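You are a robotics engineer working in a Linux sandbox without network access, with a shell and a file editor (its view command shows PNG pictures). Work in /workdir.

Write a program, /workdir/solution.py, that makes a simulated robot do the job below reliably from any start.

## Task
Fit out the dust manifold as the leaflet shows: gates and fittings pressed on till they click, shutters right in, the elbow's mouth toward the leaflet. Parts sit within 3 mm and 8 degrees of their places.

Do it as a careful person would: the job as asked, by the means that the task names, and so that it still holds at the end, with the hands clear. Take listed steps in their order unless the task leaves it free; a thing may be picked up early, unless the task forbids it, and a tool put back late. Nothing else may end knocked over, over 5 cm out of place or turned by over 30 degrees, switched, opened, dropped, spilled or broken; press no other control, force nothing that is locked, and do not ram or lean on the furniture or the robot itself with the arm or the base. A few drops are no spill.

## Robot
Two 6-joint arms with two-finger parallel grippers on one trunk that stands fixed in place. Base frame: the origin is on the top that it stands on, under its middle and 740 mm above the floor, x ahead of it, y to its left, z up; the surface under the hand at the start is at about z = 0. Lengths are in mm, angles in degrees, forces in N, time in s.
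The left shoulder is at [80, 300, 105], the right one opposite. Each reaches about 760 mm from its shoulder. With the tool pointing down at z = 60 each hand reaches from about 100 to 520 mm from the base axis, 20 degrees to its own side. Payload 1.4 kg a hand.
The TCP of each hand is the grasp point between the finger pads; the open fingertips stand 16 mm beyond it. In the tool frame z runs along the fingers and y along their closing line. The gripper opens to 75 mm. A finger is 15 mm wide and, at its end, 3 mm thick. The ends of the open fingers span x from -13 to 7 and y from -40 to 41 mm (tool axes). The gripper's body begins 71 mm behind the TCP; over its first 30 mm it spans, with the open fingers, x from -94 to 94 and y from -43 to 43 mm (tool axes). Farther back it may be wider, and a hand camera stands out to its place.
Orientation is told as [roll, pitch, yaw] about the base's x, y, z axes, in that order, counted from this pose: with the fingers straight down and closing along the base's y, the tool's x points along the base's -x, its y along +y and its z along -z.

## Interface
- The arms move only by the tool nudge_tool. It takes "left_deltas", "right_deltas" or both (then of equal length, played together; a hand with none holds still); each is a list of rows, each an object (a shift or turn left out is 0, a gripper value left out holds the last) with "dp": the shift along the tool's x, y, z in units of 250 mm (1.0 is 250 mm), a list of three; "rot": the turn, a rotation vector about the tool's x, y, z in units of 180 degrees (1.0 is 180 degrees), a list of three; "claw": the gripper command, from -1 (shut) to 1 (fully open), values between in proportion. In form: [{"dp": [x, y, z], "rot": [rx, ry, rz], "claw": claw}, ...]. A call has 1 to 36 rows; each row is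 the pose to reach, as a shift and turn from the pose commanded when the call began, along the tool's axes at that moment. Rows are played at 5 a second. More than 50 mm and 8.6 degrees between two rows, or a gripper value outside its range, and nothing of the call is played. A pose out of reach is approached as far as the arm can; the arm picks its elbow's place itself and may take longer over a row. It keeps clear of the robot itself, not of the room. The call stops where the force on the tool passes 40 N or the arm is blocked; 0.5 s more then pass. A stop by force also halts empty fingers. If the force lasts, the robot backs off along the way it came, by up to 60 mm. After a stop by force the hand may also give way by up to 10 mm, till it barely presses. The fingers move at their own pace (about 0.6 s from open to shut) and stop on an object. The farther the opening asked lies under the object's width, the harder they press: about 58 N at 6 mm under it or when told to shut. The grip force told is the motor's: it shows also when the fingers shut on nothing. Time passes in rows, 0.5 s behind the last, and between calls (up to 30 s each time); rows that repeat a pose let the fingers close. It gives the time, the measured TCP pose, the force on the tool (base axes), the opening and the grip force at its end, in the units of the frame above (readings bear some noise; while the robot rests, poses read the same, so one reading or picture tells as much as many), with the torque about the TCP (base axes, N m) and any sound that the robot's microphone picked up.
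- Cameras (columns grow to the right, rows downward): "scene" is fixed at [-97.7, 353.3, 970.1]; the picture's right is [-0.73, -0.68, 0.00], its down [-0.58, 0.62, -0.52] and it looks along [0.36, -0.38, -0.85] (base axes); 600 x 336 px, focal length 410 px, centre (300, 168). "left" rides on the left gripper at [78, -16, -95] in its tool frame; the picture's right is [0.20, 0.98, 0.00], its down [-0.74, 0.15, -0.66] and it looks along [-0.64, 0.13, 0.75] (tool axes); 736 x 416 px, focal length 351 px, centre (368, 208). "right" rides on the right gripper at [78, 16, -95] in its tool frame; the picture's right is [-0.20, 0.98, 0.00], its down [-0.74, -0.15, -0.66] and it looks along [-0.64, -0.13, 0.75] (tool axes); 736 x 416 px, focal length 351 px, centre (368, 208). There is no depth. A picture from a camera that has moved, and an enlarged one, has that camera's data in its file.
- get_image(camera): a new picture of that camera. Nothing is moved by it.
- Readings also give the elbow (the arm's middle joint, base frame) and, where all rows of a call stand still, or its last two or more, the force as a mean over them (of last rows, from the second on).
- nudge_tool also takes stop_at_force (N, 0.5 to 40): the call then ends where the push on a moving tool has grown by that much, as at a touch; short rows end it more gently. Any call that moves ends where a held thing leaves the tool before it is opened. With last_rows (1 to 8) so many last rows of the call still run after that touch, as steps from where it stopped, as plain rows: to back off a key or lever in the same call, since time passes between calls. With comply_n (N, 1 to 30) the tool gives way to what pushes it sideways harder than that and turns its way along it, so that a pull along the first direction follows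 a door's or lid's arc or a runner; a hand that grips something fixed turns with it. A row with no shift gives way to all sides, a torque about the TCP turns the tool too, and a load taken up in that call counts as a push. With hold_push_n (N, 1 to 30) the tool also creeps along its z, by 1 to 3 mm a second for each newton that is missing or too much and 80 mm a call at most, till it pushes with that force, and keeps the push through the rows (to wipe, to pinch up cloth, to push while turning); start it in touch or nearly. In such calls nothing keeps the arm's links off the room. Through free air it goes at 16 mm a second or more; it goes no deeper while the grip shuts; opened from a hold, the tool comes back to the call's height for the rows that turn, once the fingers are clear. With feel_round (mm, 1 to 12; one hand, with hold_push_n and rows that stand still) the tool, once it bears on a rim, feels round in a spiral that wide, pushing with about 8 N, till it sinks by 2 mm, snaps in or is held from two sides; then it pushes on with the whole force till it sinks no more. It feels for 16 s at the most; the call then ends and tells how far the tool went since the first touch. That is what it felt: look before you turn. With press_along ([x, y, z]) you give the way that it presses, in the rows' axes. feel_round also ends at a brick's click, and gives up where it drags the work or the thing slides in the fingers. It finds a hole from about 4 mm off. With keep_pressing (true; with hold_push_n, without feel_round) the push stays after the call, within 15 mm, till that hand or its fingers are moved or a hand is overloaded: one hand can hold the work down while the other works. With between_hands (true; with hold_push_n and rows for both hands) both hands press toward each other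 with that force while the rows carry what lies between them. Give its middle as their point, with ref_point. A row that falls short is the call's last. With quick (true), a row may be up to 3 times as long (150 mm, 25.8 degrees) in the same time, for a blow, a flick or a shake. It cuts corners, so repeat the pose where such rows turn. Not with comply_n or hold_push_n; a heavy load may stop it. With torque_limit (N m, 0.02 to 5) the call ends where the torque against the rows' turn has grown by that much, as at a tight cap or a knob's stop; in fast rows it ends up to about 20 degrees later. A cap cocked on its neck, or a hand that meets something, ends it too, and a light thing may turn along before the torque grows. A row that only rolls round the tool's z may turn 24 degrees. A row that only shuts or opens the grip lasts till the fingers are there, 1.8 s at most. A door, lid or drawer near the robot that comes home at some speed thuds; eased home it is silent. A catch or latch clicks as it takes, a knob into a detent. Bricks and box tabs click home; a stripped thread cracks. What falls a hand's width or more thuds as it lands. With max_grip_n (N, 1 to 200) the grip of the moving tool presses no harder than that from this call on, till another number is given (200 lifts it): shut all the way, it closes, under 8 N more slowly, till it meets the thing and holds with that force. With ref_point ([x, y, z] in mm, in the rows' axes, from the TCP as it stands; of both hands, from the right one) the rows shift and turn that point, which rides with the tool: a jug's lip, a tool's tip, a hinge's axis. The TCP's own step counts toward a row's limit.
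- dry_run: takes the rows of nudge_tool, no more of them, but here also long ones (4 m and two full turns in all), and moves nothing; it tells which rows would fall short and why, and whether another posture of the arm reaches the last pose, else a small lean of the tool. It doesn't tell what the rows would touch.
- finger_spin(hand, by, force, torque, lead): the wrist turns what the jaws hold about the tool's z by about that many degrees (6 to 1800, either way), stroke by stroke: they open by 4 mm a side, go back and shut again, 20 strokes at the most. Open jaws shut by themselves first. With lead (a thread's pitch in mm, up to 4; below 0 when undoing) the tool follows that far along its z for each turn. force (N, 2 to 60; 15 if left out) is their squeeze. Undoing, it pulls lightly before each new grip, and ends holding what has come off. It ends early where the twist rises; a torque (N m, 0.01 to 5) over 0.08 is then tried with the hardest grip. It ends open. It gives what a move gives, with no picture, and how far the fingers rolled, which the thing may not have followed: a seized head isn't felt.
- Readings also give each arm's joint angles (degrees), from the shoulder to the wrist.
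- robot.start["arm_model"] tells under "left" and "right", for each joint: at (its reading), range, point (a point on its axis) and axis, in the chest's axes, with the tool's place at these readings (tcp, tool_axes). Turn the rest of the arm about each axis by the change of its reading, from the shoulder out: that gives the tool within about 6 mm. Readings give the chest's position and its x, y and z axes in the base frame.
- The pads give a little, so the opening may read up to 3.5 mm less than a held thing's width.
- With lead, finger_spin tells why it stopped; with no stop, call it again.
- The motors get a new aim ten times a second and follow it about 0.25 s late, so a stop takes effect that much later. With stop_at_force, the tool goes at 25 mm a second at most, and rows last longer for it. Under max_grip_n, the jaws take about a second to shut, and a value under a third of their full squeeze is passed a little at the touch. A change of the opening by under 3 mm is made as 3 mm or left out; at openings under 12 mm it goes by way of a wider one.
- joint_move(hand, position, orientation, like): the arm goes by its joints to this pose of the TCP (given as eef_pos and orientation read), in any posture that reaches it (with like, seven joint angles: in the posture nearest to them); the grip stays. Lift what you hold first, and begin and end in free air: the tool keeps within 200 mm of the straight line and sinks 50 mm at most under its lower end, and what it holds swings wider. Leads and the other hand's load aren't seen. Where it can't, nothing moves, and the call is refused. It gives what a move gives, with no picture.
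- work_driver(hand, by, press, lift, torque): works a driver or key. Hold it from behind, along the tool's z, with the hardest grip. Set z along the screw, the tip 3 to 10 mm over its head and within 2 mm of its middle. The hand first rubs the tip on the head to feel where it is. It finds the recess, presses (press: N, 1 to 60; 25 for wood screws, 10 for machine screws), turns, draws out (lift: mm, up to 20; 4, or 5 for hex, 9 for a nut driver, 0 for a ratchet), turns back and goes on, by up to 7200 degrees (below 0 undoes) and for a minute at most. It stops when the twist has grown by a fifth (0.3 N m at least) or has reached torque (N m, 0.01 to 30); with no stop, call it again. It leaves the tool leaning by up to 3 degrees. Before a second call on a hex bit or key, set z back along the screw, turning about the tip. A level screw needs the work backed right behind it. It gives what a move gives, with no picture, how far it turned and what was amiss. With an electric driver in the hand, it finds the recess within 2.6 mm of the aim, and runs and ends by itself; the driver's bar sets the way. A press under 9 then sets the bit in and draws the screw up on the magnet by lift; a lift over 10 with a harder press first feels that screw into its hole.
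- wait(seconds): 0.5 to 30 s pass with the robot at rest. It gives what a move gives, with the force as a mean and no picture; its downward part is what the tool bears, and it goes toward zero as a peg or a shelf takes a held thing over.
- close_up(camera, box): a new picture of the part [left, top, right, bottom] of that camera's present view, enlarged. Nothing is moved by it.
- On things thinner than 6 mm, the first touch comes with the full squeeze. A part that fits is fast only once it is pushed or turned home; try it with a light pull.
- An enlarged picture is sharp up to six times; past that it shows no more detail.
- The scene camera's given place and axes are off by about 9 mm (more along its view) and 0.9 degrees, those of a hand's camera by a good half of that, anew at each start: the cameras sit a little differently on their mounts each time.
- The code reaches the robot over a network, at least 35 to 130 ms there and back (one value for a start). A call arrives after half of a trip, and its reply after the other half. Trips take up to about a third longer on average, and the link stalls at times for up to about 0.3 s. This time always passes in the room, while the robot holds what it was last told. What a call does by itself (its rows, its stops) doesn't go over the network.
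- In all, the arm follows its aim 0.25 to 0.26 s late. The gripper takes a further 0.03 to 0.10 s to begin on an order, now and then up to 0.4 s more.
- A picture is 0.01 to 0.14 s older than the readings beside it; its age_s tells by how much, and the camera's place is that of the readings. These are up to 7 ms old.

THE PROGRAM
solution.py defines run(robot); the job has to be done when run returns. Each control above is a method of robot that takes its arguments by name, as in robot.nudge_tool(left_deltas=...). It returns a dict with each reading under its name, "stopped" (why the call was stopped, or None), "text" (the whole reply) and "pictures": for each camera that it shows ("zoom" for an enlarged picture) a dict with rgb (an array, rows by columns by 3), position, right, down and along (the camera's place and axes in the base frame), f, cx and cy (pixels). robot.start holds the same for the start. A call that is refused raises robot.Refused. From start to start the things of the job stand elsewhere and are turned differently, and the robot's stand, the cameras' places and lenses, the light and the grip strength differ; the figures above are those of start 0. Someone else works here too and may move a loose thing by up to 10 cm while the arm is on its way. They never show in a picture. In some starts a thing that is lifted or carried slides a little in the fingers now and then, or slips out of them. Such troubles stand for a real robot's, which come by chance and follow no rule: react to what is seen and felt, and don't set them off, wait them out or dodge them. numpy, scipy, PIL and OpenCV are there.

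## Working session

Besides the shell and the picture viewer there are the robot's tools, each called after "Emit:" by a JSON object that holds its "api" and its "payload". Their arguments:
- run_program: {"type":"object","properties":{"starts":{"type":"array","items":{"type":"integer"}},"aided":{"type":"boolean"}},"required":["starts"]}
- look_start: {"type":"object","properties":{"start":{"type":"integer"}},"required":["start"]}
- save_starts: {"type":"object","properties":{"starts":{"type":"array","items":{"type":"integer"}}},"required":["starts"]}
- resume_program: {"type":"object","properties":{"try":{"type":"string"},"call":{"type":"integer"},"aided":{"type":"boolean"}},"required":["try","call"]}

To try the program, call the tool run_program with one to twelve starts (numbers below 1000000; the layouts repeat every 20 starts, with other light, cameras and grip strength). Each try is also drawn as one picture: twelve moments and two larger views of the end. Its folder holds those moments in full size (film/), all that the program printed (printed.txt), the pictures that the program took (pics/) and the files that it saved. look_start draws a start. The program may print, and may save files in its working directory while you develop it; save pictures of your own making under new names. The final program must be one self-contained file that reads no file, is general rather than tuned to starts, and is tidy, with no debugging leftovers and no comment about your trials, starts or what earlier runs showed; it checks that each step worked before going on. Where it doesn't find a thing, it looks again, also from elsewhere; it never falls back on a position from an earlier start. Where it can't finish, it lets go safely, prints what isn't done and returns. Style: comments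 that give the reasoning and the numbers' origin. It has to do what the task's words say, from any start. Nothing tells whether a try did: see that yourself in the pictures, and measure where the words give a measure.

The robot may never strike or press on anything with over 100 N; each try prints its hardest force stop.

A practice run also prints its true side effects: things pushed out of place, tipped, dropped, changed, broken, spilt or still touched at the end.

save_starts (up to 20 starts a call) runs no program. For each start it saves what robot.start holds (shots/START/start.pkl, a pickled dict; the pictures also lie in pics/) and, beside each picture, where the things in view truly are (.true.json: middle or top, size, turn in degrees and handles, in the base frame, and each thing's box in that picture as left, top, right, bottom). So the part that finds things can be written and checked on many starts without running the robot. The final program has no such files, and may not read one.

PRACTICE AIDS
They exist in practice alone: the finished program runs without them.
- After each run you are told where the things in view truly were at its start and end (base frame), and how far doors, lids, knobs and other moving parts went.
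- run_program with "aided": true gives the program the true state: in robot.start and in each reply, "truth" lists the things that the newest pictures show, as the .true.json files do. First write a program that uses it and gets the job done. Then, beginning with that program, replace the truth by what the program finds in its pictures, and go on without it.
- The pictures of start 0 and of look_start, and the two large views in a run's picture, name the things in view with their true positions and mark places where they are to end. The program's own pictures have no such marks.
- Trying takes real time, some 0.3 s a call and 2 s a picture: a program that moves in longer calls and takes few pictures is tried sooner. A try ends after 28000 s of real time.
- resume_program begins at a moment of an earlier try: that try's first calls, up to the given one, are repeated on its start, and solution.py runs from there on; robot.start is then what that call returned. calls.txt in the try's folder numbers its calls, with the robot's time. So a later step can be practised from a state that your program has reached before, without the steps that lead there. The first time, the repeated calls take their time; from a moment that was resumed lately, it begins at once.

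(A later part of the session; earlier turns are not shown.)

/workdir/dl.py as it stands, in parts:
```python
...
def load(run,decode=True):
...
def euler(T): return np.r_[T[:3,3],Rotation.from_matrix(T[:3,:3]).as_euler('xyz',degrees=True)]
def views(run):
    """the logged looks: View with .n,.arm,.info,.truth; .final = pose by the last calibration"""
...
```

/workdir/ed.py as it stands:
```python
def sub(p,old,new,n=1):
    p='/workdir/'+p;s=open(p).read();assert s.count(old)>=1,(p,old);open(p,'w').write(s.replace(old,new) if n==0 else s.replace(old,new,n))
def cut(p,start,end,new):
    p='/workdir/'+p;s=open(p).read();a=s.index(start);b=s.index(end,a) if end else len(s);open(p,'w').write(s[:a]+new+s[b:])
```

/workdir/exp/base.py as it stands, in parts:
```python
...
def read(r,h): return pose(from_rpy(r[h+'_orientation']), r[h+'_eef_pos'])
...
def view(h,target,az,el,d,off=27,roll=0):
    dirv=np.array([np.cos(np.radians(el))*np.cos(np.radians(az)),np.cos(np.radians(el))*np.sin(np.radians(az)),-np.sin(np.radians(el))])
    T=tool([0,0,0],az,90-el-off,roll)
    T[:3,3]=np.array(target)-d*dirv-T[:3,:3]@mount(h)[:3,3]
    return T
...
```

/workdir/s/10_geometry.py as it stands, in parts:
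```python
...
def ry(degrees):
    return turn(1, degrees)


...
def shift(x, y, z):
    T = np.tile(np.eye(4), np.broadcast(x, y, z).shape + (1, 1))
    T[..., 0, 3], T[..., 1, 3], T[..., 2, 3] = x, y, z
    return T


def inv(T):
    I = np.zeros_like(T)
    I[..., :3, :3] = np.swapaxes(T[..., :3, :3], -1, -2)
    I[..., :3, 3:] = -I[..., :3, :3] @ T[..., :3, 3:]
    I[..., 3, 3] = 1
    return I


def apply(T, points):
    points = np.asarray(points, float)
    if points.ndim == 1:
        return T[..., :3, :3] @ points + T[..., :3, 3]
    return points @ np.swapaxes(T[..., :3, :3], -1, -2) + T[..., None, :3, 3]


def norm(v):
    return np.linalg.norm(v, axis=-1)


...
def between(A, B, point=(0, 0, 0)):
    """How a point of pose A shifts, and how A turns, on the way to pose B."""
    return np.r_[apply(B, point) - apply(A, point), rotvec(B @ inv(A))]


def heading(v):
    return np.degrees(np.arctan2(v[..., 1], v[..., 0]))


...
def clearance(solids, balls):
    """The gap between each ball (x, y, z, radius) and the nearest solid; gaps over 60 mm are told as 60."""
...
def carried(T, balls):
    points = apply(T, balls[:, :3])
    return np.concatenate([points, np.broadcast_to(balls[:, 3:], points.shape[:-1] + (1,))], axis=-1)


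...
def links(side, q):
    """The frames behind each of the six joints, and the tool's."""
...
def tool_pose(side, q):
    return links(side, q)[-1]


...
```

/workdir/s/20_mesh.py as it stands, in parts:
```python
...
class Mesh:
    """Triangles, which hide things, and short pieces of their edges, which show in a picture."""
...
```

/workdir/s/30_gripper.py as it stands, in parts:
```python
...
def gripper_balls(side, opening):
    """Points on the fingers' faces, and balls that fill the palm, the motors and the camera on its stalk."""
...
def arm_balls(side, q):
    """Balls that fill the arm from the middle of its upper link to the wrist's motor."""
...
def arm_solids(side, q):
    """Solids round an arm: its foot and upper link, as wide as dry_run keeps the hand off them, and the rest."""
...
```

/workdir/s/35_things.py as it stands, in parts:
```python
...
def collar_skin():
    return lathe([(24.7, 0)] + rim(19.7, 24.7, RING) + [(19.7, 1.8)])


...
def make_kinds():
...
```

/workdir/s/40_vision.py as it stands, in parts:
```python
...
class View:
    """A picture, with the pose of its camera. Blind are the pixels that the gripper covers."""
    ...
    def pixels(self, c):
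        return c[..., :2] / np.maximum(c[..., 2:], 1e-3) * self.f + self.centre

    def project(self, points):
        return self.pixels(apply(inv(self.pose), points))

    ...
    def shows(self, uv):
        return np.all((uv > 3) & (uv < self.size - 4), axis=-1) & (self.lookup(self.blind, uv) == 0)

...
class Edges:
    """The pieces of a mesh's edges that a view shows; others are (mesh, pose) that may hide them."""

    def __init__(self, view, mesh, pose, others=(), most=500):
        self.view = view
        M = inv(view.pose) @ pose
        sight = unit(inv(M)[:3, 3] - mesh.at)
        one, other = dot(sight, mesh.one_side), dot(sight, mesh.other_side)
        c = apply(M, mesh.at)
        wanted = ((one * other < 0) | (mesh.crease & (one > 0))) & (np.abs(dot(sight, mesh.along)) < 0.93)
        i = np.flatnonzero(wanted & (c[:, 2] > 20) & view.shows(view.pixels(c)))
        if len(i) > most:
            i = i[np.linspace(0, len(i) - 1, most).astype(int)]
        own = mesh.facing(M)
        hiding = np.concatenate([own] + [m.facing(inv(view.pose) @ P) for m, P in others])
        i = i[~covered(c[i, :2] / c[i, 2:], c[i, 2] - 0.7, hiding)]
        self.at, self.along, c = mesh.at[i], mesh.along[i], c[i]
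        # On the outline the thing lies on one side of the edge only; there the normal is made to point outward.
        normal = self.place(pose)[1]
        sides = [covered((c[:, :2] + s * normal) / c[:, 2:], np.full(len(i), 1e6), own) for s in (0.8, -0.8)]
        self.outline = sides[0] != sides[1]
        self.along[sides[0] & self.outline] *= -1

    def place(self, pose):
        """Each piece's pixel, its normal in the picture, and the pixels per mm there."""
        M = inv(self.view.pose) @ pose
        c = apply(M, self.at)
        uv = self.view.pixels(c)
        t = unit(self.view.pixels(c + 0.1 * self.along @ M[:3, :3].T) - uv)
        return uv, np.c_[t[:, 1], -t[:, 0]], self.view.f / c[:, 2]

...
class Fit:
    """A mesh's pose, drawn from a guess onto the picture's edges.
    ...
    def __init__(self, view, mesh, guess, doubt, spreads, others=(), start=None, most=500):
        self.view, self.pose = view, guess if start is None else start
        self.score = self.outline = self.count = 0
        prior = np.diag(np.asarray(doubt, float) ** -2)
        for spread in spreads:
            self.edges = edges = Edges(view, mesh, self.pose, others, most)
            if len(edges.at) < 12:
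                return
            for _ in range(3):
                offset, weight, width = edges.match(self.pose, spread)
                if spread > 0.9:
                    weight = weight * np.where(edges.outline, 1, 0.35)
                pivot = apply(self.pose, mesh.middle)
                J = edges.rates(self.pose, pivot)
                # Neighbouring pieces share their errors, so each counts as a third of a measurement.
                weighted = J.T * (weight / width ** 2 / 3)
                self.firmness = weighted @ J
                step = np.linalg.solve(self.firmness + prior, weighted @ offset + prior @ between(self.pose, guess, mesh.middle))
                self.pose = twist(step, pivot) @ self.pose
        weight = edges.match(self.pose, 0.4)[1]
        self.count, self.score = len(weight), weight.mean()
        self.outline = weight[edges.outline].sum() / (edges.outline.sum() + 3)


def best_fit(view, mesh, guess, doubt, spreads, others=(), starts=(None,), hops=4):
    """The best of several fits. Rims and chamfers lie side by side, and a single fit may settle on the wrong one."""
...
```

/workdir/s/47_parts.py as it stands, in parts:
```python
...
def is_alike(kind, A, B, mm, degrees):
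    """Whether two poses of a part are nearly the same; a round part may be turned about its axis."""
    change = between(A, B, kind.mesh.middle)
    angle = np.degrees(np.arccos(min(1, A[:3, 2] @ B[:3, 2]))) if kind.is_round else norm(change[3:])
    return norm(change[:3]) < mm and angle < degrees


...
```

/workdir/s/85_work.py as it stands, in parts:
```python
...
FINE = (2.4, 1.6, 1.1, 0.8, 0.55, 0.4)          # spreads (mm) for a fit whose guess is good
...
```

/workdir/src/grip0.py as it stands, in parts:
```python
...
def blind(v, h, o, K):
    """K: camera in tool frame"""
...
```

```bash
cd /workdir && export OMP_NUM_THREADS=1 OPENBLAS_NUM_THREADS=1 && cat > tmp/t42.py <<'E'
exec(open('/workdir/dl.py').read())
for run in ('018_start6','018_start5','018_start1'):
    L=load(run,False);last={}
    for n,name,kw,r in L:
        for t in r.get('truth',[]):
            if 'shutter' in t['name'] and t['centre'][2]>80:
                c=tuple(t['centre'])
                if last.get(t['name'])!=c: print(run,n,t['name'],c,t.get('turn_deg',t.get('turn')));last[t['name']]=c
E
python3 tmp/t42.py | awk '$5+0>440 || 1' | cut -c1-100 | grep -E "start6" | tail -32
```

```text
018_start6 533 gate shutter (458.0, -85.0, 88.0) None
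018_start6 533 gate shutter (458.0, 185.0, 88.0) None
018_start6 533 gate shutter (368.0, 10.0, 86.0) None
018_start6 533 gate shutter (454.0, 95.0, 88.0) None
018_start6 534 gate shutter (458.0, -85.0, 88.0) None
018_start6 534 gate shutter (458.0, 185.0, 88.0) None
018_start6 534 gate shutter (378.0, -2.0, 92.0) None
018_start6 534 gate shutter (454.0, 95.0, 88.0) None
018_start6 535 gate shutter (458.0, -85.0, 88.0) None
018_start6 535 gate shutter (458.0, 185.0, 88.0) None
018_start6 535 gate shutter (367.0, 11.0, 85.0) None
018_start6 535 gate shutter (454.0, 95.0, 88.0) None
018_start6 536 gate shutter (458.0, -85.0, 88.0) None
018_start6 536 gate shutter (458.0, 185.0, 88.0) None
018_start6 536 gate shutter (377.0, -2.0, 92.0) None
018_start6 536 gate shutter (454.0, 95.0, 88.0) None
018_start6 537 gate shutter (458.0, -85.0, 88.0) None
018_start6 537 gate shutter (458.0, 185.0, 88.0) None
018_start6 537 gate shutter (377.0, -3.0, 92.0) None
018_start6 537 gate shutter (454.0, 95.0, 88.0) None
018_start6 538 gate shutter (458.0, -85.0, 88.0) None
018_start6 538 gate shutter (458.0, 185.0, 88.0) None
018_start6 538 gate shutter (376.0, -1.0, 165.0) None
018_start6 538 gate shutter (454.0, 95.0, 88.0) None
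018_start6 539 gate shutter (458.0, -85.0, 88.0) None
018_start6 539 gate shutter (458.0, 185.0, 88.0) None
018_start6 539 gate shutter (345.0, 405.0, 278.0) None
018_start6 539 gate shutter (454.0, 95.0, 88.0) None
018_start6 540 gate shutter (458.0, -85.0, 88.0) None
018_start6 540 gate shutter (458.0, 185.0, 88.0) None
018_start6 540 gate shutter (346.0, 405.0, 275.0) None
018_start6 540 gate shutter (454.0, 95.0, 88.0) None
```

```bash
cd /workdir && export OMP_NUM_THREADS=1 OPENBLAS_NUM_THREADS=1 && cat > tmp/t42.py <<'E'
exec(open('/workdir/dl.py').read())
L=load('018_start6',False);last=None
for n,name,kw,r in L:
    for t in r.get('truth',[]):
        if 'shutter' in t['name'] and t['centre'][2]>80 and abs(t['centre'][1]-95)<4 and t['centre'][0]>440:
            c=tuple(t['centre'])
            if last!=c: print(n,name,c);last=c
print([k for k in L[0][3]['truth'][0]])
E
python3 tmp/t42.py; awk '/^\[360\] checkpoint/{f=1} f' runs/018_start6/debug.txt | head -30 | cut -c1-150
```

```text
389 nudge_tool (458.0, 95.0, 88.0)
395 nudge_tool (454.0, 95.0, 88.0)
['name', 'centre', 'size', 'yaw', 'tilt', 'foot_top_z']
[360] checkpoint step
== steel shutter left lean 30 width 25.6 to yellow [424.12 105.79  78.5    0.     0.     1.06]
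[365] refind steel shutter [ 1.26  3.93  6.83 -0.21  0.45  0.7 ] 0.36 0.57 148 2
[367] refind steel shutter [ 0.44 -0.7  -0.25  0.44  0.3  -0.16] 0.48 0.61 144 1
   run [ 2.73 -0.74  0.35  0.63 -0.82 -0.58] lag [ 0.75  0.85 -2.25 -1.61  1.85 -1.03]
   run [ 0.88  2.06  0.77  0.54 -0.12 -0.47] lag [ 0.88  0.71 -2.07 -1.11  1.7  -0.76]
   run [-1.13  0.48 -0.3   0.23 -0.13 -0.12] lag [ 0.69  0.67 -1.91 -1.16  1.9  -0.89]
  width 24.8 25.6 grip off [-1.05  0.78  0.16  0.14 -0.14 -0.22]
[376] in hand [-0.92  0.97 -0.19  0.02 -0.14 -0.85] 0.51 0.67 97
[380] in hand [-0.44 -0.16  0.22 -0.03  0.   -0.06] 0.53 0.67 71
[380] host [-0.22 -0.82 -1.79  0.03  0.12 -0.05] 0.65 0.61 177
   part from seat [-80.31   2.22  -3.71   1.21   1.46  -0.41]
   run [ 0.9   0.71  0.55 -0.4  -0.41  0.18] lag [ 0.72 -0.8  -0.62 -2.52 -0.53 -0.16]
   run [-0.2   0.04  0.38 -0.32 -0.1   0.03] lag [ 0.76 -0.96 -0.46 -2.62 -0.7  -0.13]
[386] in hand [ 0.14  0.   -0.05 -0.04 -0.03 -0.09] 0.56 0.68 97
[386] host [-0.26  0.79 -0.53 -0.01  0.12  0.14] 0.66 0.60 135
   part from seat [-60.47  -0.46  -0.03   0.29  -0.06  -0.27]
  entered [-42.58  -0.28  -0.65] F [-2.8  0.7 -0.8] lag [ 0.69 -0.62 -1.   -2.05 -0.5  -0.15]
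  pushed 2 [ 0.22  0.69 -0.65  0.06  0.04  0.  ] F [-3.8  0.4 -3.2] lag [ 0.94 -0.8  -0.93 -1.95  0.22 -0.04] snap
[390] in hand [-0.13  0.13 -0.06  0.11  0.31  0.33] 0.71 0.78 76
[390] host [-0.24  0.52 -0.27  0.07 -0.05 -0.11] 0.52 0.62 126
   part from seat [ 0.29  0.04 -0.19  0.11  0.4   0.45]
  pushed 5 [-0.8  -0.51 -0.49  0.15  0.41  0.14] F [-2.8  0.1  2.8] lag [ 0.27 -2.43  0.63 -8.56  1.48 -0.36] snap
[392] in hand [-0.09 -0.04  0.02 -0.05  0.05 -0.09] 0.71 0.78 77
[392] host [-1.16 -0.56 -0.14  0.05  0.05 -0.03] 0.52 0.62 124
   part from seat [ 0.25  0.04 -0.33  0.06  0.41  0.07]
[396] checkpoint step
== steel shutter right lean 30 width 25.6 to blue [427.44 -74.18  78.5    0.     0.     1.06]
[402] refind steel shutter [ 2.51  1.64  1.76 -0.19 -0.49  0.  ] 0.34 0.50 147 1
[404] refind steel shutter [ 1.79 -0.35 -0.26 -0.05  0.51  0.05] 0.48 0.58 132 1
```

```bash
cd /workdir && export OMP_NUM_THREADS=1 OPENBLAS_NUM_THREADS=1 && cat > tmp/e1.py <<'E'
exec(open('/workdir/ed.py').read())
sub('s/40_vision.py',"""        if len(i) > most:
            i = i[np.linspace(0, len(i) - 1, most).astype(int)]
""","""        self.thinning = max(1.0, len(i) / most)
        i = i[np.linspace(0, len(i) - 1, min(len(i), most)).astype(int)]
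""")
sub('s/40_vision.py',"self.score = self.outline = self.count = 0","self.score = self.outline = self.count = self.support = 0")
sub('s/40_vision.py',"""        self.outline = weight[edges.outline].sum() / (edges.outline.sum() + 3)
""","""        self.outline = weight[edges.outline].sum() / (edges.outline.sum() + 3)
        # Poses that show unlike numbers of edges are compared by the sum of what they have beyond chance.
        self.support = np.sum((weight - 0.15) * np.where(edges.outline, 1, 0.6)) * edges.thinning
""")
E
python3 tmp/e1.py; cat > tmp/t43.py <<'E'
exec(open('/workdir/dl.py').read())
import copy
K=make_kinds();D=[]
for run in ['017_start1','018_start1','018_start2','018_start3','018_start4','018_start5','018_start6']:
    L=load(run,False);S={}
    for e in L:
        if e[1]=='note:show' and e[2]['label']=='hand': S[e[2]['view']]=e[2]['poses']
    first=None;lastn=0
    cps=[e[0] for e in L if e[1]=='note:checkpoint']
    for v in views(run):
        if v.n in S:
            k=sum(c<v.n for c in cps)
            if first is None or first[0]!=k: first=(k,v.info['grip']);new=True
            else: new=False
            tool=v.info['tool'];v.pose=inv(tool)@v.pose;v.truth=None;v.image=None;v.blind=np.packbits(v.blind)
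            D.append(dict(run=run,n=v.n,hold=k,first=new,kind=v.info['part'].split()[1],guess0=first[1],fit=inv(tool)@S[v.n][0][1],f=v.f,centre=v.centre,pose=v.pose,rgb=cv2.imencode('.png',v.rgb)[1],blind=v.blind,
                 others=[(n,inv(tool)@P) for n,P in S[v.n][1:]]))
pickle.dump(D,open('/workdir/tmp/hand.pkl','wb'));print(len(D))
E
python3 tmp/t43.py; cat > tmp/t44.py <<'E'
exec(open('/workdir/dl.py').read())
K=make_kinds();M={k:v.mesh for k,v in K.items()};M['collar']=Mesh(collar_skin())
D=pickle.load(open('/workdir/tmp/hand.pkl','rb'))
def mk(d):
    v=View(dict(f=d['f'],cx=d['centre'][0]+.5,cy=d['centre'][1]+.5,rgb=cv2.imdecode(d['rgb'],1)),d['pose']);v.blind=np.unpackbits(d['blind'])[:v.blind.size].reshape(v.blind.shape);return v
DOUBT=(2.5,1,2.5,1.5,3,1.5)
if __name__=='__main__':
  t=time.time()
  for d in D:
    v=mk(d);m=M[d['kind']];o=[(M[n],P) for n,P in d['others']]
    if d['first']: g=d['guess0']
    f=best_fit(v,m,g,DOUBT,FINE,o);c=between(g,f.pose,m.middle);d['ref']=f.pose;d['q']=(f.outline,f.score,f.support)
    if f.outline<0.45 or norm(c[:3])>2.5 or norm(c[3:])>3: print(d['run'],d['n'],d['kind'],d['first'],c,f'{f.outline:.2f} {f.score:.2f} {f.count} {f.support:.0f}')
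    g=f.pose
  print(time.time()-t);pickle.dump(D,open('/workdir/tmp/hand.pkl','wb'))
E
python3 tmp/t44.py | cut -c1-130
```

```text
389
017_start1 400 shutter False [ 0.17 -0.08  0.37  0.25  0.79  0.33] 0.45 0.59 88 30
017_start1 402 shutter False [-0.06 -0.01  0.08  0.   -0.02  0.04] 0.44 0.58 87 29
017_start1 404 shutter False [ 0.15 -0.15 -0.65  0.04 -0.49  0.23] 0.45 0.59 87 29
017_start1 441 shutter False [-0.23 -0.11 -1.16  0.17 -1.63  0.22] 0.45 0.60 88 30
017_start1 443 shutter False [-0.6  -0.17 -2.12  0.26 -3.74  0.32] 0.50 0.61 87 32
018_start1 292 shutter True [ 0.16  0.49 -0.18  0.23  0.09 -0.26] 0.44 0.61 88 31
018_start1 563 reducer True [2.13 0.08 0.47 0.77 0.59 0.62] 0.36 0.40 325 58
018_start1 567 reducer False [-2.39  0.34  1.53 -0.32 -0.66 -0.37] 0.42 0.34 322 50
018_start1 627 reducer True [-1.2   0.09 -1.51  0.66 -4.4  -0.22] 0.79 0.76 169 89
018_start1 698 elbow False [ 2.11  0.83  0.49  1.62 -0.37 -2.99] 0.71 0.67 189 77
018_start4 383 shutter True [ 2.87  0.52 -2.75  0.47 -1.28 -1.1 ] 0.65 0.66 117 53
018_start6 205 gate False [ 2.42 -0.08  3.22  0.29 -0.55 -0.57] 0.79 0.63 298 113
018_start6 262 shutter True [-2.06  0.42  1.41  0.23  0.22 -0.26] 0.53 0.67 82 33
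43.10848784446716
```

```bash
cd /workdir && export OMP_NUM_THREADS=1 OPENBLAS_NUM_THREADS=1 && cat > tmp/t45.py <<'E'
__name__='x';exec(open('/workdir/tmp/t44.py').read())
rng=np.random.default_rng(int(sys.argv[1]));pads=shift(0,0,8);bad=0;N=0;t=time.time()
slides=[pads@shift(x,0,z)@ry(a)@inv(pads) for z in (0,7,14) for a in (0,14,-14,28,-28) for x in (0,7,-7)]
sel=[d for i,d in enumerate(D) if d['first'] or i%6==0][int(sys.argv[1])::2]
for d in sel:
    v=mk(d);m=M[d['kind']];o=[(M[n],P) for n,P in d['others']];ref=d['ref']
    s=rng.uniform((-6,0,-15),(6,9,15));g=pads@ry(-s[2])@shift(-s[0],0,-s[1])@inv(pads)@ref
    f0=best_fit(v,m,g,DOUBT,FINE,o,hops=2)
    F=[Fit(v,m,c@g,DOUBT,(2.4,1.5,0.9,0.5),o,most=200) for c in slides]
    top=sorted(F,key=lambda f:-f.support)[:2]
    f=max([f0]+[best_fit(v,m,x.pose,DOUBT,FINE[1:],o,hops=2) for x in top],key=lambda f:f.support)
    ok=lambda f:is_alike(K[d['kind']],f.pose,ref,2.5,4)
    wrong=max([x.support for x in F+[f0] if not is_alike(K[d['kind']],x.pose,ref,5,8)],default=0)
    N+=1;d['r']=(d['kind'],d['q'][2],wrong,ok(f0),f0.outline,f0.support,ok(f))
    if not ok(f) or wrong>0.8*d['q'][2] or (not ok(f0) and f0.outline>0.5): print(d['run'],d['n'],d['kind'],s,'true',np.array(d['q']),'plain',ok(f0),f'{f0.outline:.2f} {f0.support:.0f}','search',ok(f),f'{f.support:.0f} wrong {wrong:.0f}')
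print(N,time.time()-t,np.mean([d['r'][3] for d in sel]),np.mean([d['r'][6] for d in sel]))
E
python3 tmp/t45.py 0 > tmp/o0.txt & python3 tmp/t45.py 1 > tmp/o1.txt; wait; cat tmp/o0.txt tmp/o1.txt | cut -c1-150
```

```text
017_start1 394 shutter [ -2.4    3.8  -14.15] true [ 0.6   0.68 30.95] plain False 0.54 22 search True 31 wrong 24
017_start1 427 shutter [-4.51  6.04  4.42] true [ 0.58  0.66 17.48] plain False 0.33 8 search True 16 wrong 15
018_start1 380 shutter [4.68 2.04 3.7 ] true [ 0.66  0.73 30.59] plain False 0.56 12 search True 30 wrong 21
018_start1 430 shutter [-4.99  7.49  8.61] true [ 0.54  0.61 42.2 ] plain False 0.36 26 search True 43 wrong 35
018_start1 529 cuff [-1.97  1.35 -1.49] true [ 0.75  0.69 91.53] plain False 0.62 81 search False 81 wrong 59
018_start1 720 elbow [-3.61  8.48 -4.05] true [ 0.81  0.75 92.08] plain True 0.79 88 search True 92 wrong 75
018_start2 382 shutter [-1.02  6.61  6.33] true [ 0.58  0.7  30.25] plain False 0.48 21 search False 25 wrong 22
018_start2 419 shutter [5.18 1.03 6.87] true [ 0.65  0.73 40.8 ] plain False 0.56 17 search False 33 wrong 29
018_start3 320 shutter [ 3.62  8.31 -7.02] true [ 0.53  0.65 32.95] plain False 0.55 19 search True 28 wrong 24
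018_start3 356 shutter [ 0.47  3.98 12.93] true [ 0.62  0.69 35.93] plain False 0.62 16 search True 36 wrong 24
018_start4 442 shutter [  4.66   2.03 -11.26] true [ 0.64  0.7  27.42] plain False 0.24 10 search True 28 wrong 25
018_start4 511 shutter [ 3.72  5.04 -6.35] true [ 0.6   0.7  41.31] plain True 0.62 21 search False 30 wrong 26
018_start4 640 reducer [  1.13   7.63 -10.64] true [ 0.63  0.63 68.03] plain False 0.52 50 search True 68 wrong 45
018_start4 1015 reducer [ 4.58  4.6  -4.67] true [ 0.64  0.65 69.79] plain False 0.53 51 search True 70 wrong 49
018_start4 1138 reducer [5.5  8.33 7.45] true [  0.8    0.76 104.27] plain False 0.52 61 search True 104 wrong 41
018_start5 422 shutter [0.86 0.06 8.18] true [ 0.62  0.69 37.61] plain False 0.47 15 search False 32 wrong 28
018_start5 522 cuff [-3.75  6.05 -9.15] true [ 0.74  0.66 77.08] plain False 0.53 59 search True 77 wrong 64
018_start5 703 elbow [ 2.71  0.79 -3.15] true [ 0.76  0.74 78.89] plain True 0.76 78 search True 78 wrong 72
018_start5 735 elbow [ 4.48  4.25 12.38] true [ 0.74  0.71 64.65] plain False 0.62 44 search False 66 wrong 66
018_start6 231 gate [  1.61   4.47 -10.09] true [ 0.76  0.6  72.87] plain False 0.21 12 search True 73 wrong 59
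018_start6 282 shutter [2.08 2.86 6.33] true [ 0.69  0.76 31.82] plain False 0.60 14 search True 31 wrong 26
018_start6 332 shutter [-0.48  4.57  8.69] true [ 0.52  0.67 32.5 ] plain False 0.43 11 search False 27 wrong 19
018_start6 501 shutter [-3.8   8.67  9.03] true [ 0.56  0.69 37.17] plain False 0.39 23 search False 32 wrong 27
81 80.79101610183716 0.37037037037037035 0.9012345679012346
017_start1 385 shutter [-0.56  1.21 -2.91] true [ 0.5   0.6  31.12] plain True 0.50 31 search True 31 wrong 26
017_start1 423 shutter [-3.56  2.36  7.51] true [ 0.55  0.63 33.69] plain False 0.47 26 search False 30 wrong 28
017_start1 507 shutter [5.54 6.52 1.24] true [ 0.55  0.62 32.52] plain False 0.18 2 search True 33 wrong 29
018_start1 319 shutter [-5.25  5.77 10.58] true [ 0.58  0.67 35.7 ] plain False 0.57 30 search True 35 wrong 30
018_start1 364 shutter [ 1.12  2.34 10.2 ] true [ 0.55  0.64 34.52] plain False 0.48 14 search False 31 wrong 30
018_start1 455 shutter [-4.22  7.38  5.5 ] true [ 0.53  0.66 34.2 ] plain False 0.50 28 search False 29 wrong 28
018_start1 563 reducer [-3.7   0.73 10.66] true [ 0.36  0.4  57.65] plain False 0.17 9 search False 86 wrong 45
018_start1 605 reducer [ 4.34  7.89 -0.84] true [ 0.56  0.63 39.26] plain False 0.14 -3 search False 58 wrong 56
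018_start2 379 shutter [-3.05  6.92 -8.65] true [ 0.53  0.64 34.48] plain False 0.42 29 search False 32 wrong 30
018_start2 409 shutter [3.98 0.56 9.76] true [ 0.49  0.65 33.65] plain False 0.46 15 search True 34 wrong 30
018_start3 309 shutter [ 2.7   5.88 -2.06] true [ 0.61  0.67 36.21] plain False 0.51 17 search True 36 wrong 27
018_start3 343 shutter [4.41 5.69 9.31] true [ 0.52  0.6  28.97] plain False 0.36 9 search False 31 wrong 31
018_start4 309 shutter [-0.95  5.98 -1.32] true [ 0.61  0.65 35.95] plain True 0.62 35 search True 38 wrong 31
018_start4 347 shutter [1.04 7.56 6.79] true [ 0.54  0.7  32.35] plain False 0.59 23 search False 33 wrong 25
018_start4 446 shutter [-4.68  1.83 -6.49] true [ 0.63  0.68 26.47] plain True 0.64 26 search False 30 wrong 28
018_start4 573 cuff [ 3.11  5.37 12.53] true [ 0.69  0.64 86.19] plain False 0.53 46 search True 86 wrong 53
018_start4 695 reducer [ 0.07  7.07 -6.15] true [ 0.76  0.7  45.58] plain True 0.75 46 search True 48 wrong 38
018_start4 1019 reducer [-3.59  8.89  7.75] true [ 0.7   0.67 42.9 ] plain False 0.52 25 search True 44 wrong 26
018_start4 1114 reducer [ -1.42   4.53 -14.5 ] true [ 0.71  0.7  51.17] plain False 0.57 35 search True 51 wrong 35
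018_start5 101 gate [-0.08  8.74 -6.44] true [ 0.77  0.6  97.82] plain False 0.46 43 search False 56 wrong 46
018_start5 330 shutter [1.27 7.25 3.91] true [ 0.58  0.66 37.55] plain False 0.49 14 search False 34 wrong 28
018_start5 387 shutter [ -1.65   6.85 -14.21] true [ 0.53  0.64 28.31] plain False 0.30 7 search True 28 wrong 23
018_start5 483 shutter [-4.47  2.    1.86] true [ 0.57  0.67 34.49] plain True 0.57 34 search True 35 wrong 29
018_start5 526 cuff [-1.35  7.12  3.15] true [ 0.8   0.76 45.38] plain False 0.73 34 search False 50 wrong 50
018_start6 162 gate [ 0.85  1.43 13.56] true [ 0.74  0.68 84.79] plain False 0.57 38 search True 85 wrong 46
018_start6 262 shutter [  2.61   2.49 -10.98] true [ 0.53  0.67 32.97] plain False 0.40 14 search True 33 wrong 30
80 81.40509796142578 0.3625 0.85
```

```bash
cd /workdir && export OMP_NUM_THREADS=1 OPENBLAS_NUM_THREADS=1 && cat > tmp/vote.py <<'E'
class Strokes:
    """A view's edges, sorted by their direction and thickened by so many pixels."""
    WAYS=16
    def __init__(self, view, pixels):
        self.view = view
        gx, gy = (cv2.Sobel(view.image, -1, *d) / 4 for d in ((1, 0), (0, 1)))
        xx, xy, yy = (cv2.GaussianBlur((a * b).sum(2), (0, 0), 1.0) for a, b in ((gx, gx), (gx, gy), (gy, gy)))
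        angle, steep = np.arctan2(2 * xy, xx - yy) / 2, np.sqrt((gx * gx + gy * gy).sum(2))
        u, v = np.meshgrid(*(np.arange(n, dtype=np.float32) for n in view.size))
        ridge = np.all([steep >= cv2.remap(steep, u + s * np.cos(angle), v + s * np.sin(angle), cv2.INTER_LINEAR) for s in (1, -1)], axis=0)
        contrast = steep / (view.image.mean(2) + 40)
        weight = (ridge & (contrast > 0.03)) * contrast / (contrast + HALF)
        disc = cv2.getStructuringElement(cv2.MORPH_ELLIPSE, (2 * int(round(pixels)) + 1,) * 2)
        self.layers = np.array([cv2.dilate(weight * (np.cos(2 * (angle - k * np.pi / self.WAYS)) > COSW), disc) for k in range(self.WAYS)])

    def votes(self, edges, pose, shifts):
        way = np.round(heading(edges.place(pose)[1]) / 180 * self.WAYS).astype(int) % self.WAYS
        uv = self.view.project(apply(pose, edges.at) + shifts[:, None])
        i = np.clip(uv + 0.5, 0, self.view.size - 1).astype(int)
        return ((self.layers[way, i[..., 1], i[..., 0]] - BASE) * self.view.shows(uv)) @ np.where(edges.outline, 1, 0.6) * edges.thinning
HALF,COSW,BASE=0.08,0.88,0.2
def scan(view,mesh,poses,shifts,others,count=4):
    scale=view.f/apply(inv(view.pose)@poses[0],mesh.middle)[2]
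    S=Strokes(view,0.7*scale);found=[]
    for P in poses:
        e=Edges(view,mesh,P,others,300,anywhere=True)
        if len(e.at):
            v=S.votes(e,P,shifts);found.append((v.max(),shift(*shifts[v.argmax()])@P))
    return [P for _,P in sorted(found,key=lambda f:-f[0])[:count]]
def sup(view,mesh,f,cache={}):
    if cache.get('v') is not view: cache.update(v=view,S=Strokes(view,0.35*view.f/apply(inv(view.pose)@f.pose,mesh.middle)[2]))
    return cache['S'].votes(f.edges,f.pose,np.zeros((1,3)))[0] if f.count else -9
E
python3 - <<'E'
exec(open('/workdir/ed.py').read())
sub('s/40_vision.py',"def __init__(self, view, mesh, pose, others=(), most=500):\n        self.view = view\n","def __init__(self, view, mesh, pose, others=(), most=500, anywhere=False):\n        self.view = view\n")
sub('s/40_vision.py',"(c[:, 2] > 20) & view.shows(view.pixels(c)))","(c[:, 2] > 20) & (anywhere | view.shows(view.pixels(c))))")
E
cat > tmp/t45.py <<'E'
__name__='x';exec(open('/workdir/tmp/t44.py').read());exec(open('/workdir/tmp/vote.py').read())
rng=np.random.default_rng(int(sys.argv[1]));pads=shift(0,0,8);bad=0;N=0;t=time.time()
shifts=np.array([(x,0,z) for x in np.arange(-10,10.1,1) for z in np.arange(-5,14.1,1)])
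sel=[d for i,d in enumerate(D) if d['first'] or i%6==0][int(sys.argv[1])::2]
for d in sel:
    v=mk(d);m=M[d['kind']];o=[(M[n],P) for n,P in d['others']];ref=d['ref']
    s=rng.uniform((-6,0,-15),(6,9,15));g=pads@ry(-s[2])@shift(-s[0],0,-s[1])@inv(pads)@ref
    fr=Fit(v,m,ref,DOUBT,(0.5,0.4),o)
    F=[best_fit(v,m,P,DOUBT,FINE[2:],o,hops=0) for P in scan(v,m,pads@ry(np.arange(-24,25,2))@inv(pads)@g,shifts,o,6)]
    ok=lambda f:is_alike(K[d['kind']],f.pose,ref,2.5,4)
    f=max(F,key=lambda f:f.support);f2=max(F,key=lambda f:sup(v,m,f))
    N+=1;d['r']=(ok(f),ok(f2),ok(F[0]))
    if not ok(f) or not ok(f2): print(d['run'],d['n'],d['kind'],f'true {fr.support:.0f} {sup(v,m,fr):.0f}',d['r'],f'{f.support:.0f} {sup(v,m,f2):.0f}',between(ref,f2.pose,m.middle))
print(N,time.time()-t,np.mean([d['r'] for d in sel],0))
E
python3 tmp/t45.py 0 > tmp/o0.txt & python3 tmp/t45.py 1 > tmp/o1.txt; wait; cat tmp/o0.txt tmp/o1.txt | sed 's/np.//g' | cut -c1-150
```

```text
017_start1 358 shutter true 30 35 (False_, True_, False_) 33 37 [ 0.17 -0.06  0.4   0.11  0.72  0.08]
018_start4 442 shutter true 28 31 (False_, False_, False_) 31 33 [-4.85  0.28  7.39 -0.21 -9.76 -0.05]
018_start5 703 elbow true 79 77 (False_, False_, True_) 96 85 [ 0.55 -0.1   3.06 -0.17  4.87  0.12]
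018_start5 735 elbow true 64 63 (False_, False_, False_) 68 59 [-2.51  0.07  5.44  0.11  3.09  0.66]
81 33.595972776412964 [0.95 0.96 0.9 ]
017_start1 423 shutter true 35 38 (True_, False_, True_) 35 40 [ 4.15  0.13  8.08  0.41 15.39 -0.36]
018_start1 563 reducer true 58 31 (False_, False_, False_) 86 87 [ 1.21 -0.05 -3.18 -0.51 -1.58 -0.56]
018_start1 605 reducer true 39 42 (False_, True_, True_) 41 42 [-0.01  0.01  0.03  0.    0.03 -0.02]
018_start4 446 shutter true 27 27 (False_, False_, False_) 29 27 [-4.44  0.4   6.88  0.16 -9.63  0.01]
018_start5 387 shutter true 28 28 (True_, False_, True_) 28 28 [-1.58 -0.24  1.93 -0.08 -0.65  0.14]
018_start5 526 cuff true 45 44 (False_, False_, False_) 50 49 [-3.62 -0.57  7.46  0.58  8.46 -0.25]
018_start6 227 gate true 70 60 (False_, True_, True_) 73 64 [ 0.08  0.02  0.14 -0.07  0.51 -0.02]
80 33.382195711135864 [0.94 0.94 0.94]
```

```bash
cd /workdir && export OMP_NUM_THREADS=1 OPENBLAS_NUM_THREADS=1 && tail -22 runs/018_start2/debug.txt | cut -c1-160; grep -v "big lag" runs/018_start2/printed.txt | cut -c1-420 | tail -22; echo; grep -m3 -B3 "straight line" runs/018_start3/debug.txt | cut -c1-150
```

```text
[404] refind steel shutter [-0.71 -0.47  0.8   0.04  0.2  -0.22] 0.39 0.61 129 1
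   run [-0.87 -0.58 -0.15 -0.08 -0.04 -0.08] lag [-0.5   0.49  0.83 -0.83  0.79  0.73]
  width 25.1 25.6 grip off [-0.9   0.56  0.22 -0.1   0.03 -0.05]
[409] in hand [  7.72   0.82 -12.22  -1.11  12.94  -0.16] 0.55 0.59 75
[413] in hand [ 0.55  0.21 -5.61  0.12 14.67 -0.2 ] 0.70 0.50 52
[413] host [-0.31 -0.05 -1.2  -0.    0.11  0.22] 0.58 0.44 125
   part from seat [-75.86  -1.53   7.83  -0.56  14.23  -0.36]
   run [ 1.28 -1.94  1.93 -0.13 -0.49 -0.23] lag [ 0.4   0.67 -1.4  -1.5  -0.43 -0.84]
   run [ 0.41 -0.08 -0.09 -0.36  0.2   0.2 ] lag [ 0.55  0.74 -1.61 -1.19 -0.73 -0.49]
[419] in hand [-0.44  0.06 -0.16  0.03  0.39  0.04] 0.72 0.53 51
[419] host [ 5.14  0.51 -9.07 -0.02  0.26  0.05] 0.42 0.43 87
   part from seat [-67.19  -0.06   8.46   0.42  -0.06  -0.21]
   run [-0.42  0.21 -0.7   0.24  0.06  0.01] lag [ 0.44  0.83 -1.59 -1.11 -0.52 -0.55]
[422] in hand [-0.34 -0.14 -0.14  0.02  0.28  0.2 ] 0.71 0.52 51
[422] host [ 2.32  1.94 -7.99 -0.03  0.1  -0.14] 0.41 0.34 93
   part from seat [-63.37  -2.73   8.43  -0.2    0.12   0.33]
   run [ 0.31  0.48  0.31 -0.16 -0.07  0.05] lag [ 0.55  0.67 -1.45 -1.3  -0.63 -0.57]
[425] in hand [-0.2   0.21 -0.05  0.01  0.13 -0.  ] 0.72 0.52 51
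[425] host [ 0.09 -2.5   8.93 -0.03  0.03  0.16] 0.18 0.36 63
SETBACK the seat of the steel shutter cannot be made out
  put down -3 [ 3.8   4.53  3.92  1.5  -1.2  -0.28] lag [-0.51  0.53  1.21 -0.73  1.2  -0.13] [-1.4  0.2  3.6]
SETBACK the left arm was stopped: left hand out of reach, approached as far as the arm can
  File "solution.py", line 1885, in run
    work(W, stages)
    ~~~~^^^^^^^^^^^
  File "solution.py", line 1788, in work
    worker.recover(arm)
    ~~~~~~~~~~~~~~^^^^^
  File "solution.py", line 1744, in recover
    arm.regain(step + 25 * UP * (arm.way_out is None))
    ~~~~~~~~~~^^^^^^^^^^^^^^^^^^^^^^^^^^^^^^^^^^^^^^^^
  File "solution.py", line 881, in regain
    self.anchor(self.q)
    ~~~~~~~~~~~^^^^^^^^
  File "solution.py", line 872, in anchor
    reply = self.robot.joint_move(hand=self.name, position=T[:3, 3].tolist(), orientation=angles.tolist())
  File "solution.py", line 1816, in call
    r = fn(**kw); s.put(name, kw, r)
           ~~~~~~~~~~~~^^
Refused: it found no way there; nothing moved

[383] host [ 0.54 -6.57  2.33 -0.03  0.01 -0.02] 0.29 0.23 82
SETBACK the seat of the steel shutter cannot be made out
  put down -3 [ 4.32 -1.66  2.88  0.17 -0.88 -0.43] lag [-0.38  0.89  1.78 -2.41 -1.26  1.34] [-2.  -2.1  8.6]
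SETBACK the left arm cannot reach along a straight line
SETBACK the left arm cannot reach along a straight line
SETBACK the left arm cannot reach along a straight line
```

```bash
cd /workdir && export OMP_NUM_THREADS=1 OPENBLAS_NUM_THREADS=1 && cat > tmp/t46.py <<'E'
exec(open('/workdir/dl.py').read())
L=load('018_start2',False)
for n,name,kw,r in L[-9:]:
    if name=='note:play': print(n,'aim',kw['aim'],'bare',kw['bare'],euler(tool_pose(1,kw['bare'])),'wrist',links(1,kw['bare'])[3][:3,3])
    elif not name.startswith('note'): print(n,name,{k:v for k,v in r.items() if 'reach' in k or k=='stopped'},r.get('left_joint angles'))
L=load('018_start3',False)
for n,name,kw,r in [e for e in L if e[1]=='note:play'][-6:-1]:
    print(n,kw['arm'],'aim',kw['aim'],'bare',kw['bare'],euler(tool_pose(1,kw['bare'])))
E
python3 tmp/t46.py | cut -c1-330
```

```text
431 nudge_tool {'stopped': None} [-46.1, -32.2, 0.0, 163.8, 5.2, 61.6, -28.0]
431 aim [ 45.58 -31.69 165.01   4.48 -27.2  -28.13] bare [ 46.27 -32.25 163.74   5.27 -28.52 -27.99] [ 264.4   425.06   16.78  178.71   50.2  -173.82] wrist [130.77 373.99 210.91]
432 nudge_tool {'stopped': None} [-46.2, -32.3, 0.0, 163.8, 5.2, 61.5, -28.0]
432 aim [ 46.27 -32.25 163.74   5.27 -28.52 -27.99] bare [ 46.18 -32.31 163.81   5.2  -28.48 -27.98] [ 264.52  424.78   16.69  178.63   50.22 -173.96] wrist [130.74 373.71 210.73]
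433 nudge_tool {'stopped': None} [-46.2, -32.3, 0.0, 163.8, 5.1, 61.5, -27.9]
433 aim [ 46.27 -32.25 163.74   5.27 -28.52 -27.99] bare [ 46.18 -32.3  163.84   5.12 -28.47 -27.91] [ 264.56  424.79   16.64  178.67   50.25 -173.87] wrist [130.69 373.66 210.6 ]
434 nudge_tool {'stopped': None, 'left hand out of reach, approached as far as the arm can': "row 3 (row 3: the arm would meet the robot's body; short by 6.0 mm and 0.0 degrees)"} [-52.4, -40.6, 0.0, 161.9, 16.5, 57.9, -32.7]
434 aim [ 59.39 -46.96 157.17  31.29 -37.24 -39.94] bare [ 52.42 -40.59 161.89  16.49 -32.11 -32.7 ] [ 244.72  428.1    36.11  177.11   51.08 -174.33] wrist [114.13 370.33 229.48]
435 nudge_tool {'stopped': None, 'left hand out of reach, approached as far as the arm can': "row 1 (row 1: the arm would meet the robot's body; short by 17.0 mm and 0.0 degrees)"} [-52.8, -41.0, 0.0, 161.8, 17.8, 57.4, -33.3]
414 left aim [-48.1  -18.42 152.96  58.49  49.03 103.8 ] bare [-48.09 -18.42 152.97  58.5   49.04 103.8 ] [ 209.35  279.67   14.25  176.08   50.2  -132.1 ]
415 left aim [-48.09 -18.42 152.97  58.5   49.04 103.8 ] bare [-48.09 -18.42 152.97  58.5   49.03 103.8 ] [ 209.34  279.65   14.25  176.08   50.2  -132.1 ]
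416 left aim [-48.09 -18.42 152.97  58.5   49.03 103.8 ] bare [-48.09 -18.42 152.97  58.5   49.03 103.8 ] [ 209.35  279.66   14.25  176.08   50.2  -132.1 ]
417 left aim [-48.09 -18.42 152.97  58.5   49.03 103.8 ] bare [-48.09 -18.42 152.97  58.5   49.03 103.8 ] [ 209.35  279.66   14.25  176.08   50.2  -132.1 ]
418 left aim [-48.09 -50.43 152.97  58.5   49.03 103.8 ] bare [-47.18 -50.63 154.33  57.34  47.35 102.37] [ 228.95  254.76   69.37 -143.94   37.57 -103.8 ]
```

```bash
cd /workdir && export OMP_NUM_THREADS=1 OPENBLAS_NUM_THREADS=1 && cat d/dry.py | cut -c1-220; ls runs | tr '\n' ' '; cat > tmp/t47.py <<'E'
exec(open('/workdir/dl.py').read())
for q in ([46.18,-32.3,163.84,5.12,-28.47,-27.91],[52.42,-40.59,161.89,16.49,-32.11,-32.7],[59.39,-46.96,157.17,31.29,-37.24,-39.94]):
    q=np.array(q);near=arm_solids(1,q)[0];b=carried(tool_pose(1,q),gripper_balls(1,45));a=arm_balls(1,q)
    print([round(clearance([s],b).min()) for s in near],[clearance([s],a[-4:]).round() for s in near], links(1,q)[4][:3,3])
E
python3 tmp/t47.py
```

```text
def run(robot):
    robot = Rec(robot); t0 = _time.time()
    arms = [Arm(robot, n) for n in ('left', 'right')]
    for a in arms: a.wake(home(a))
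    a = arms[0]; rng = np.random.default_rng(1)
    for k in range(700):
        if k % 2:
            q = np.r_[a.aim[:3], rng.uniform(-20, 86), rng.choice([-1, 1]) * rng.uniform(45, 86), rng.uniform(-116, 116)]
        else:
            while True:
                q = rng.uniform([-110, -70, 100, -10, -50, -116], [110, 50, 172, 86, 50, 116]); T = tool_pose(1, q)
                if 10 < T[2, 3] < 130 and norm(T[:2, 3] - (60, 300)) < 210 and T[2, 2] < -0.5: break
        path = np.linspace(a.aim, q, 25)[1:]
        steps = inv(tool_pose(1, a.aim)) @ tool_pose(1, path)
        rows = [{'dp': (T[:3, 3] / 250).tolist(), 'rot': (rotvec(T) / 180).tolist()} for T in steps]
        robot.note('path', path=path)
        try: r = robot.dry_run(left_deltas=rows)
        except robot.Refused as e: print('refused', e)
        if k < 8: print(q, r['text'][:700])
        if _time.time() - t0 > 420: break
    print(k)
002_start1 003_start10 004_start10 005_start10 006_start10 007_start10 008_start0 009_start16 010_start16 011_start16 011_start5 012_start20 012_start21 012_start22 012_start23 012_start24 012_start25 012_start26 012_start28 012_start32 012_start36 013_start0 013_start1 013_start2 013_start3 013_start4 013_start5 013_start6 013_start7 013_start8 013_start9 014_start1 015_start1 016_start1 017_start1 017_start2 017_start3 017_start4 018_start1 018_start2 018_start3 018_start4 018_start5 018_start6 [47, 14, 54] [array([46., 54., 60., 60.]), array([60., 60., 60., 60.]), array([36., 49., 60., 60.])] [165.86 410.31 156.77]
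[38, -5, 39] [array([55., 53., 60., 60.]), array([60., 60., 60., 60.]), array([43., 50., 60., 60.])] [144.44 409.73 174.65]
[27, -25, 20] [array([60., 60., 60., 60.]), array([60., 60., 60., 60.]), array([60., 60., 60., 60.])] [123.02 406.51 198.94]
```

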